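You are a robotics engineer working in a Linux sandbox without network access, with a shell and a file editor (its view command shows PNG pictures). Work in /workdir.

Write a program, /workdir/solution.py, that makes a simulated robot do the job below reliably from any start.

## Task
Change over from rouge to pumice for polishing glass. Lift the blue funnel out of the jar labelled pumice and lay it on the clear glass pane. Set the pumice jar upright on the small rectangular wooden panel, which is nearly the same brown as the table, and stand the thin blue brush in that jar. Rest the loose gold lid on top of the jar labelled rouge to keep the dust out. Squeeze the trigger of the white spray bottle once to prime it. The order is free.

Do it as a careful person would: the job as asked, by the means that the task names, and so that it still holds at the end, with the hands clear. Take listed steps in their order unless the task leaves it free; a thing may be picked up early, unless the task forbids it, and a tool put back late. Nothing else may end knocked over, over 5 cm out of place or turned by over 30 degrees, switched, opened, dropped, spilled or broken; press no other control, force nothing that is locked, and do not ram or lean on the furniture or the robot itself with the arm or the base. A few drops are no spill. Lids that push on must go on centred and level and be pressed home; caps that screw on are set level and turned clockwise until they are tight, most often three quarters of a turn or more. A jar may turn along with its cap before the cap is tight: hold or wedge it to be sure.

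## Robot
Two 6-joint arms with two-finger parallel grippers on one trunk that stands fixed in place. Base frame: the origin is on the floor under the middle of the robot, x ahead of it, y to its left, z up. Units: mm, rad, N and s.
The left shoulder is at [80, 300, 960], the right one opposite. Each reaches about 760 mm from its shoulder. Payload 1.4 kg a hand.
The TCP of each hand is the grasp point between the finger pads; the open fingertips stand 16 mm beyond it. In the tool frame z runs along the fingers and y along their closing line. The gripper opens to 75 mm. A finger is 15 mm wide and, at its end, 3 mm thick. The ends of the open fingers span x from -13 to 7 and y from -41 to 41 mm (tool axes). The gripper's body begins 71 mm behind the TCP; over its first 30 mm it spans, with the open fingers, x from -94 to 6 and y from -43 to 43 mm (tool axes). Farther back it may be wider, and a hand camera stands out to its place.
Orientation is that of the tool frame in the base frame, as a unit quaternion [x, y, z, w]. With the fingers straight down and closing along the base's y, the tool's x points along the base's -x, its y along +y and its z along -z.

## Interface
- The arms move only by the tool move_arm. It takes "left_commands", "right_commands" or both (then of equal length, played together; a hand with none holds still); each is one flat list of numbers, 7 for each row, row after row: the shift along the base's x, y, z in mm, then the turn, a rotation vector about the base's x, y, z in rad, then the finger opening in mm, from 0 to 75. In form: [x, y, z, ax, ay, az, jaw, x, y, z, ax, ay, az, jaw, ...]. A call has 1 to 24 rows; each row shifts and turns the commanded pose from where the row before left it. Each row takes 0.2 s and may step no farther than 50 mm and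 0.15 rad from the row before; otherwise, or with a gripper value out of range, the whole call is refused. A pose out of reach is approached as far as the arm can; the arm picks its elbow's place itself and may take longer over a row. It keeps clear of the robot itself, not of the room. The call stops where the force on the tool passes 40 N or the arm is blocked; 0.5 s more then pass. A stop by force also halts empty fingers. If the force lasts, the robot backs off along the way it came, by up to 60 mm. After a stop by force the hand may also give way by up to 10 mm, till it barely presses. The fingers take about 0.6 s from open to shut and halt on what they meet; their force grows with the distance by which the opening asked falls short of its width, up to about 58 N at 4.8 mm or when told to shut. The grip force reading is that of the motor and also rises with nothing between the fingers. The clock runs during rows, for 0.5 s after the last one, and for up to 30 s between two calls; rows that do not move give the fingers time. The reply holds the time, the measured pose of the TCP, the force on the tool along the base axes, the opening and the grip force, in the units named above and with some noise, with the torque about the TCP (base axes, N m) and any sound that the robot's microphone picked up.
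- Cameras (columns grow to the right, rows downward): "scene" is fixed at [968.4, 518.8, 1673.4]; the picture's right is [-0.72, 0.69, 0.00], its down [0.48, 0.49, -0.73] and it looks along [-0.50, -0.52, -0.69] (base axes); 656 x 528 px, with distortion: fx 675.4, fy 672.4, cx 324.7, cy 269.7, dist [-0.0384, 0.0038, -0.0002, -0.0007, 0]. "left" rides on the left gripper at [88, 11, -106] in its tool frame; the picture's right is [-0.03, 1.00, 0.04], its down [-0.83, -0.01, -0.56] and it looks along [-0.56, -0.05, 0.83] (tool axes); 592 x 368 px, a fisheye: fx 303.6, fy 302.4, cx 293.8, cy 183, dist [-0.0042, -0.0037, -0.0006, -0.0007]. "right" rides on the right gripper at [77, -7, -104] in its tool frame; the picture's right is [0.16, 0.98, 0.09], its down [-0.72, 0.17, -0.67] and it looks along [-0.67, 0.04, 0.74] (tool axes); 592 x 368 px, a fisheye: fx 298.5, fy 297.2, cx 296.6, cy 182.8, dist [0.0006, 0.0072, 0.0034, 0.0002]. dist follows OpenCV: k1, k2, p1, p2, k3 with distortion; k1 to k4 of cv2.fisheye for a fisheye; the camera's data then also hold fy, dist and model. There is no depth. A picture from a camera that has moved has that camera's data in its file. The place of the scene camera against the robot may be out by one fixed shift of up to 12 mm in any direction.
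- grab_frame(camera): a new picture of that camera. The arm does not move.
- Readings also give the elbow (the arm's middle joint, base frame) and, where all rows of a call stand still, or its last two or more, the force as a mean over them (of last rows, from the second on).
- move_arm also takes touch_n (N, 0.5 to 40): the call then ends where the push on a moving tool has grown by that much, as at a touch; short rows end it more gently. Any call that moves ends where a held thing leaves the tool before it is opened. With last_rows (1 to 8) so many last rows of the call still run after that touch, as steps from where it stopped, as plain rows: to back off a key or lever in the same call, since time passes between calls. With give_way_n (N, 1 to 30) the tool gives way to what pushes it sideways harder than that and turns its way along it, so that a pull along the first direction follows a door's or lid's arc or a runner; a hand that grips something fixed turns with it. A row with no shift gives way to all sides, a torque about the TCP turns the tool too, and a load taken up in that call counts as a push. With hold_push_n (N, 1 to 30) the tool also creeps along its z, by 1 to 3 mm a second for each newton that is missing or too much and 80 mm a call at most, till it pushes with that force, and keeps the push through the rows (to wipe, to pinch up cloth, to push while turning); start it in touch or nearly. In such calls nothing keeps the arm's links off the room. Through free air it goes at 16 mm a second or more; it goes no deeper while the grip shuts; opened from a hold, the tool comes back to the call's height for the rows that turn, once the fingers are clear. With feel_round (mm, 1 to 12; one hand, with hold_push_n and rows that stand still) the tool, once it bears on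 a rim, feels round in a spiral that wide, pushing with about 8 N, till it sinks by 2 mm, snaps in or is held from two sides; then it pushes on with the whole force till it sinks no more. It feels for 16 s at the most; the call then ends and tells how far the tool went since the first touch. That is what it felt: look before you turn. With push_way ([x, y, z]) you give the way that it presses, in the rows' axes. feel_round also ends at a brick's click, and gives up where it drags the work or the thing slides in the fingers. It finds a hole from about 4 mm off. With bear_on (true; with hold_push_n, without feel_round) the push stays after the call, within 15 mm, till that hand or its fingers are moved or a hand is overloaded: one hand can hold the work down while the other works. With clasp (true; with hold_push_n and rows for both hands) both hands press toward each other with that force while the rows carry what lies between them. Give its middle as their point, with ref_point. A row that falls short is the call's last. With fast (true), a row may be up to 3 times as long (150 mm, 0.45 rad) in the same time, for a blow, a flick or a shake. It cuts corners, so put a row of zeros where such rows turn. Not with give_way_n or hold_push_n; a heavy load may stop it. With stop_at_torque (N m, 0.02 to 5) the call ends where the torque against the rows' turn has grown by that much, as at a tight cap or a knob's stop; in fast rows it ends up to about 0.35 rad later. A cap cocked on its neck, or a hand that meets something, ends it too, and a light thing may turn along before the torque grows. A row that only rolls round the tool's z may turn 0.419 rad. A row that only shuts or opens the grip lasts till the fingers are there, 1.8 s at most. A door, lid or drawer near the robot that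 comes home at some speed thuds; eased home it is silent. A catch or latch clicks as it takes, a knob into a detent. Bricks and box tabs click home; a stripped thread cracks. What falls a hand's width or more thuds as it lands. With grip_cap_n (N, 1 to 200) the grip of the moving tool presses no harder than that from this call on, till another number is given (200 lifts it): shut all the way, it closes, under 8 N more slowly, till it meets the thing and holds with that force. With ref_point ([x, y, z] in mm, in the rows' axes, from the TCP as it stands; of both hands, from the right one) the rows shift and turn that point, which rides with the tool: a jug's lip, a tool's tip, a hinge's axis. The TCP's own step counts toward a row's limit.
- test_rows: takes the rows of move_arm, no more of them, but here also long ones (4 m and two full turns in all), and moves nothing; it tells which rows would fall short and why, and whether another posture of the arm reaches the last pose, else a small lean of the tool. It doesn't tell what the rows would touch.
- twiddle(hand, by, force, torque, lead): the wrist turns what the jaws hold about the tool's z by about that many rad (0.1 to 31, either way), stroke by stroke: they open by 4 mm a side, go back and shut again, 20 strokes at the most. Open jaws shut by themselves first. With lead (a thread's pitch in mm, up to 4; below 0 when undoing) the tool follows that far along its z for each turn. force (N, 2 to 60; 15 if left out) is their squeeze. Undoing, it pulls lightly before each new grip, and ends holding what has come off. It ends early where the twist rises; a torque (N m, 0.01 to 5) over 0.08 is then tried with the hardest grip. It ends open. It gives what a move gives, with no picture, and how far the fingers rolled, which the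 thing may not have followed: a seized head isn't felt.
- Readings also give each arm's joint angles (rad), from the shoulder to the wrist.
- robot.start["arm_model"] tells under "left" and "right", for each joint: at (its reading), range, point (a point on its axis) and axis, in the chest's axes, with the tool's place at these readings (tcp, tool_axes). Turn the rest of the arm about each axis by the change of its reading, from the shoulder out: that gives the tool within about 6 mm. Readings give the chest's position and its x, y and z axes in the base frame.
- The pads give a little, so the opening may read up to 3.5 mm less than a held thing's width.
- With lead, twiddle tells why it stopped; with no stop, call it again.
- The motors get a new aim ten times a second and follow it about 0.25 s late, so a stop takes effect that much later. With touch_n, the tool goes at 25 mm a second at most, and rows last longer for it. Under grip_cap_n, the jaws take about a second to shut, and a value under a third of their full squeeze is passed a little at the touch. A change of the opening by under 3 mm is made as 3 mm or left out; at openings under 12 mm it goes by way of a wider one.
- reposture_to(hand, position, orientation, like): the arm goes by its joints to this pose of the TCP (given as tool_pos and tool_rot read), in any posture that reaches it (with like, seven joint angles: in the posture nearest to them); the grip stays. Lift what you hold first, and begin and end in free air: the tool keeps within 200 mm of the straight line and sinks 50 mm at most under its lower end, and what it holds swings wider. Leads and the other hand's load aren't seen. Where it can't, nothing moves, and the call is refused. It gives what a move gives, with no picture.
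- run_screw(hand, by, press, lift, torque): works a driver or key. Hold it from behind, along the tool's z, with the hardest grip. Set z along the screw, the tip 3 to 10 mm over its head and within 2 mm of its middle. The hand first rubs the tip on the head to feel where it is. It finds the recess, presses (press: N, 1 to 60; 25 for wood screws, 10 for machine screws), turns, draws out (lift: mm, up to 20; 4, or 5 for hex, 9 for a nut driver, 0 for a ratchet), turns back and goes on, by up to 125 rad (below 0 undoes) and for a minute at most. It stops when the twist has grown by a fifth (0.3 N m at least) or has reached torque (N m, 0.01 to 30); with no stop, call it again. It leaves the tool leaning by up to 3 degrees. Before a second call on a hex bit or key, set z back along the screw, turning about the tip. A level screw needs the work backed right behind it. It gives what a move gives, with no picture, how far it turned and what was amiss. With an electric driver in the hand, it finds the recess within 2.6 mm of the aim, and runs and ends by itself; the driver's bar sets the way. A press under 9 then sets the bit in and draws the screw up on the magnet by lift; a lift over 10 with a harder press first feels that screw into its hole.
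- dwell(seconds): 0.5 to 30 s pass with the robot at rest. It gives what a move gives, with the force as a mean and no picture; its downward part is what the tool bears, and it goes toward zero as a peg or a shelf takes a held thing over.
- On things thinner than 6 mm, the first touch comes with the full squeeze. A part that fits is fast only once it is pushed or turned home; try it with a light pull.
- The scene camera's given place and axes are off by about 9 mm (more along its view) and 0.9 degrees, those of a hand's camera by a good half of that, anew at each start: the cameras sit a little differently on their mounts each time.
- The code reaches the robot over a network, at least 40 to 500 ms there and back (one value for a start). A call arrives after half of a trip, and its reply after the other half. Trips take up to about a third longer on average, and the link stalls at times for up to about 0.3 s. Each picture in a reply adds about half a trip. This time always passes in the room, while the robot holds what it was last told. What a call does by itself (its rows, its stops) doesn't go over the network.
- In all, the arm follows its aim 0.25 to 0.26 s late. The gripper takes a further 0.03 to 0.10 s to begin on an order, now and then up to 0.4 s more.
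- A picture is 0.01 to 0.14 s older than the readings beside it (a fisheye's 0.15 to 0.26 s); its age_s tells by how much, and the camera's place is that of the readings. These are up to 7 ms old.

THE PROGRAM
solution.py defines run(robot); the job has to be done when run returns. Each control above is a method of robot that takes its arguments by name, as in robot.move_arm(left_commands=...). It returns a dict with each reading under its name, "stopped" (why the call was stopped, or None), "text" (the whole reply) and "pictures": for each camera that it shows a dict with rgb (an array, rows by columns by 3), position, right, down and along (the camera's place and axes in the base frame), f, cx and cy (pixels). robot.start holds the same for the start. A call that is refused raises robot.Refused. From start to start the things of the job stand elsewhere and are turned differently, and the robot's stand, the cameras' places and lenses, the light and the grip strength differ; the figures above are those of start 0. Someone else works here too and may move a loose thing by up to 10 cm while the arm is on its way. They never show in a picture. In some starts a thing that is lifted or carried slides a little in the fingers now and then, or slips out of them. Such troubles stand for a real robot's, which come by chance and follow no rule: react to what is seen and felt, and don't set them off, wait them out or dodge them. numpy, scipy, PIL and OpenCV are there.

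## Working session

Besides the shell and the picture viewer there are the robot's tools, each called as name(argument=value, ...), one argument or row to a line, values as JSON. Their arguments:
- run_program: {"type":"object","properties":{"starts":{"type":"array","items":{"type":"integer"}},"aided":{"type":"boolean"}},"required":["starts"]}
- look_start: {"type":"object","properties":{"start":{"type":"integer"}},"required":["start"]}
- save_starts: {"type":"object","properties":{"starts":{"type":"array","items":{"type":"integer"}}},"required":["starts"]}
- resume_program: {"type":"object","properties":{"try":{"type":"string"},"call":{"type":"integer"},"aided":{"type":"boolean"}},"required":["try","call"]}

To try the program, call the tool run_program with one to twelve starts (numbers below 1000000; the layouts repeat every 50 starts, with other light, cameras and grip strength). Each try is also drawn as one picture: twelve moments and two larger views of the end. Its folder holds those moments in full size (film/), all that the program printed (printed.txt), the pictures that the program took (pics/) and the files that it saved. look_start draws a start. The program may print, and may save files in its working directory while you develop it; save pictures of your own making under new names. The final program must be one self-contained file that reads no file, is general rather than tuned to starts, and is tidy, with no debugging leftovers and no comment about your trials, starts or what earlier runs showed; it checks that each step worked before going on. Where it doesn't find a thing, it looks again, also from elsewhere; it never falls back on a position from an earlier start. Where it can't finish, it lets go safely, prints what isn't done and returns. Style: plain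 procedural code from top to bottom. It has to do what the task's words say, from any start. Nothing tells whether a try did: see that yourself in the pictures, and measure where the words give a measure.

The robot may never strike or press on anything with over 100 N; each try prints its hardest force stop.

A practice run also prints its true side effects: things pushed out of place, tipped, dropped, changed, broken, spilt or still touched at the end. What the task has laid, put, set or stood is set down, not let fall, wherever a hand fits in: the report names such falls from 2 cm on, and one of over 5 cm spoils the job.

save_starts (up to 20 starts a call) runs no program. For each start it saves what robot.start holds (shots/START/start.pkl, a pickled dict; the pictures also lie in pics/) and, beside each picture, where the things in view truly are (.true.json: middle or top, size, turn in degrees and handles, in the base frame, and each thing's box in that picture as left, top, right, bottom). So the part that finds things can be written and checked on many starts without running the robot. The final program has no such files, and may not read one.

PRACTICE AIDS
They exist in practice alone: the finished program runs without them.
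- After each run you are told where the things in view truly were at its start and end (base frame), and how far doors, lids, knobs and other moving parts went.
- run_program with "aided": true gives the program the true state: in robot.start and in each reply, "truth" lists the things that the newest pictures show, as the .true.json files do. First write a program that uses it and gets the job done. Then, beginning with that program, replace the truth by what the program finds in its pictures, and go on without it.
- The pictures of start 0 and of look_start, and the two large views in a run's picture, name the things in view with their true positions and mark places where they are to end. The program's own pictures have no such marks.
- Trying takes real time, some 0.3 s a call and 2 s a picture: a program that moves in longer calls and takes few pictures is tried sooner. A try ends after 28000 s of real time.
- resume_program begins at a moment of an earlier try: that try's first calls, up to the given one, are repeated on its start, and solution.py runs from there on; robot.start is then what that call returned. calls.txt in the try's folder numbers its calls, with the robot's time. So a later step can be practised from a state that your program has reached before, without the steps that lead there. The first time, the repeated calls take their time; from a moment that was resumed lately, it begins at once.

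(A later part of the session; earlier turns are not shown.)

View /workdir/v/ends.png

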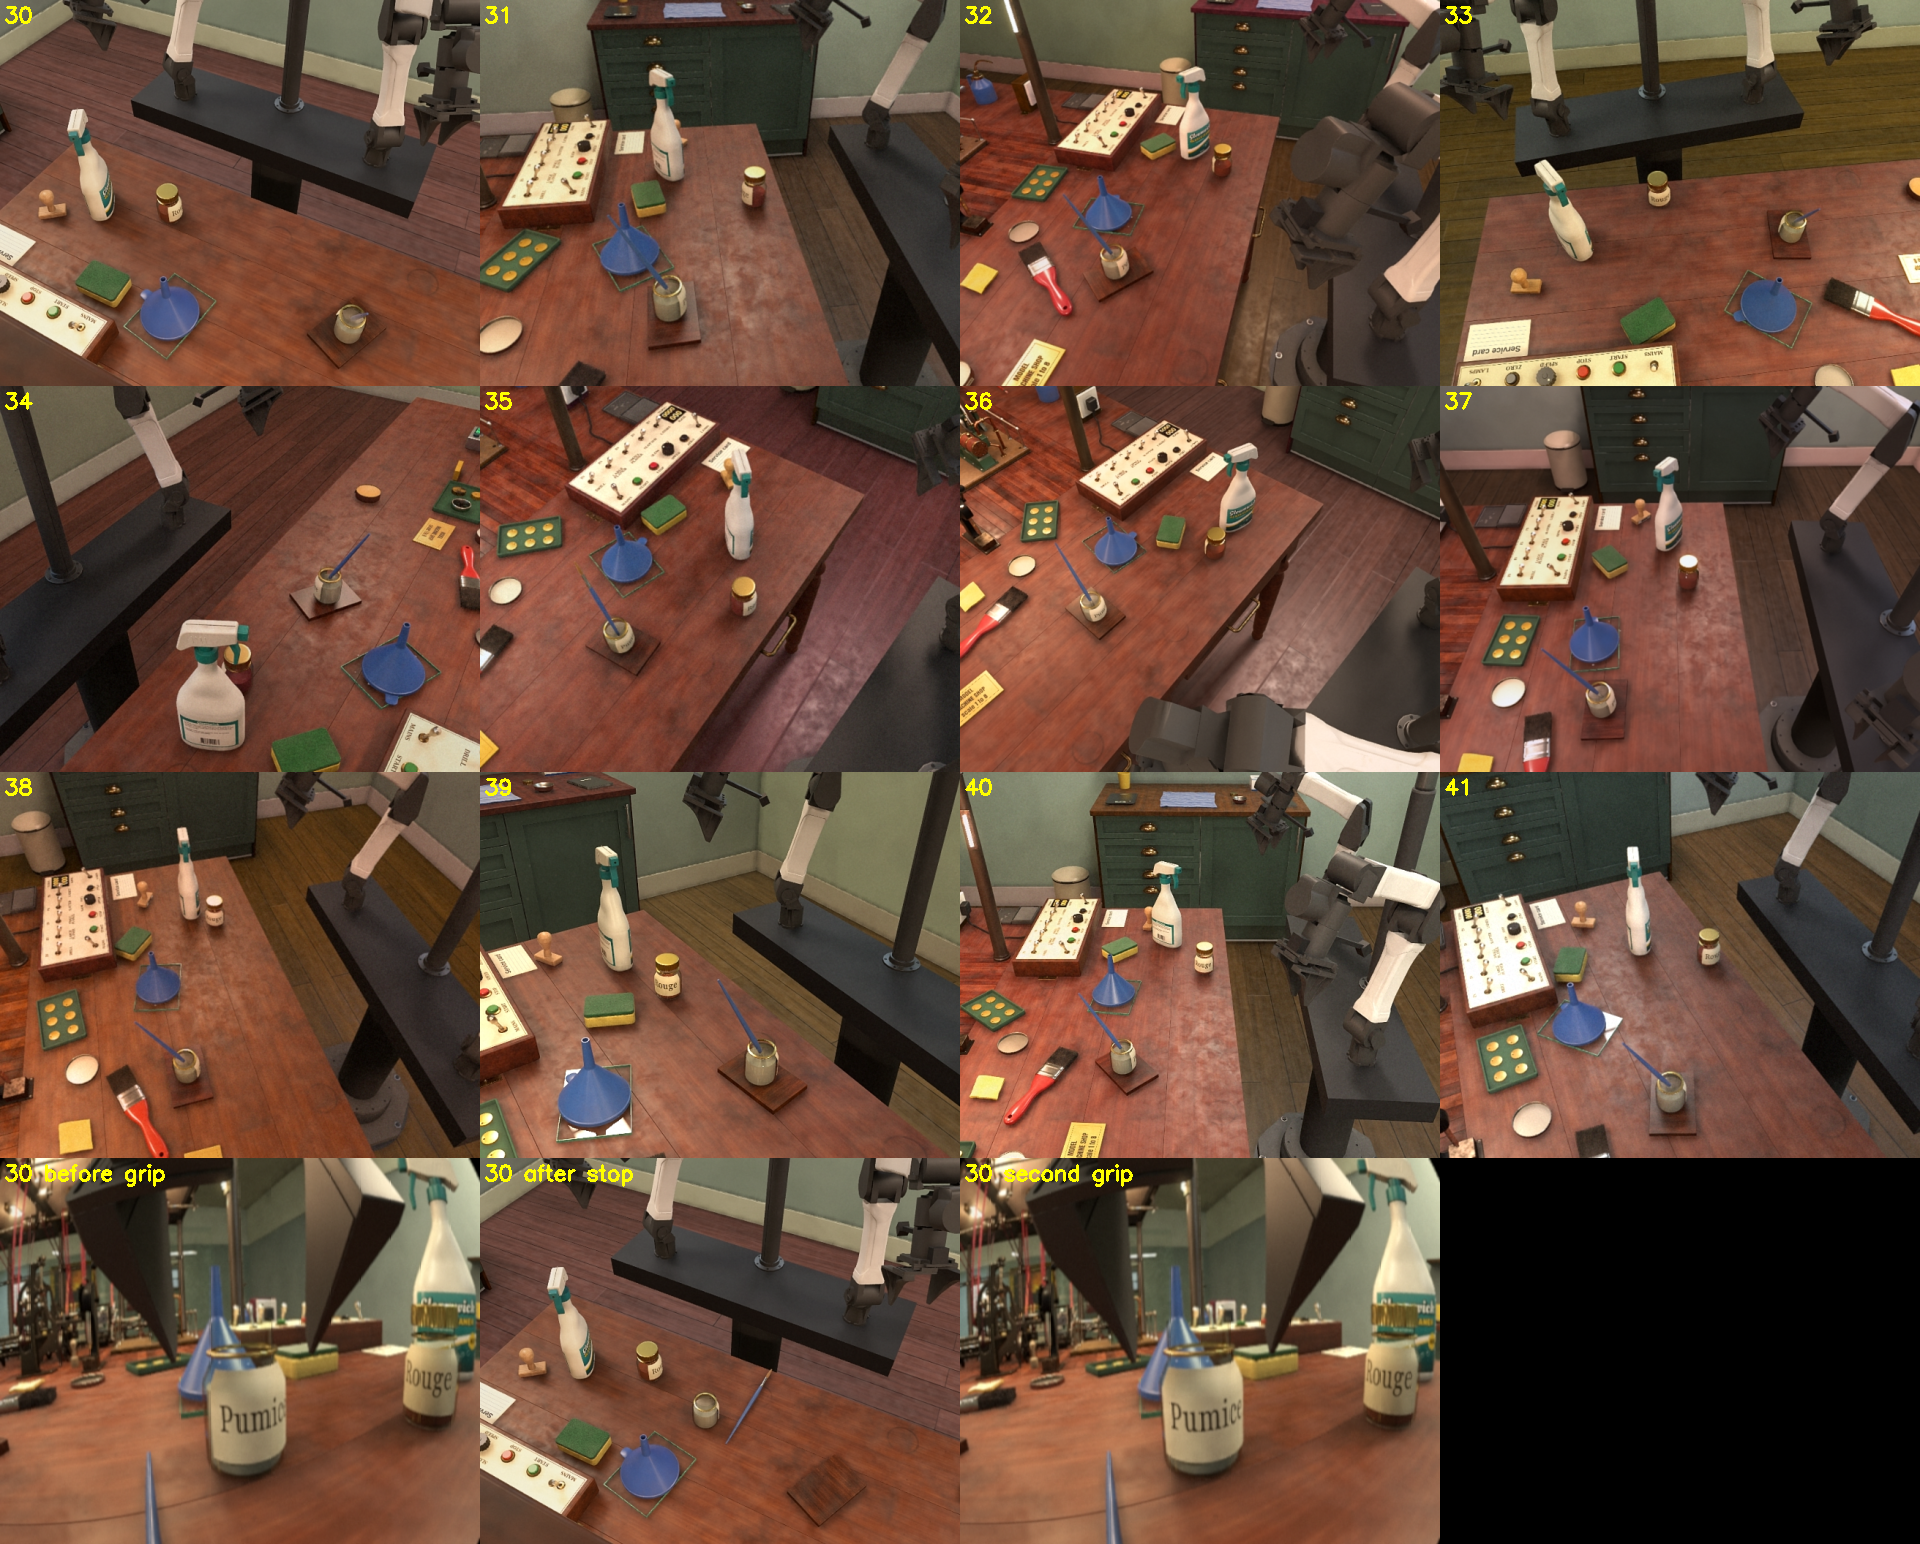

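```bash
cd /workdir && cmp solution.py final025.py && echo identical && wc -l solution.py && python3 -c "import ast;ast.parse(open('solution.py').read());print('parses')" && (grep -nE "open\(|imread|imwrite|pickle|np\.load|np\.save|truth" solution.py || echo "no file access or truth use")
```

```text
identical
1491 solution.py
parses
no file access or truth use
```

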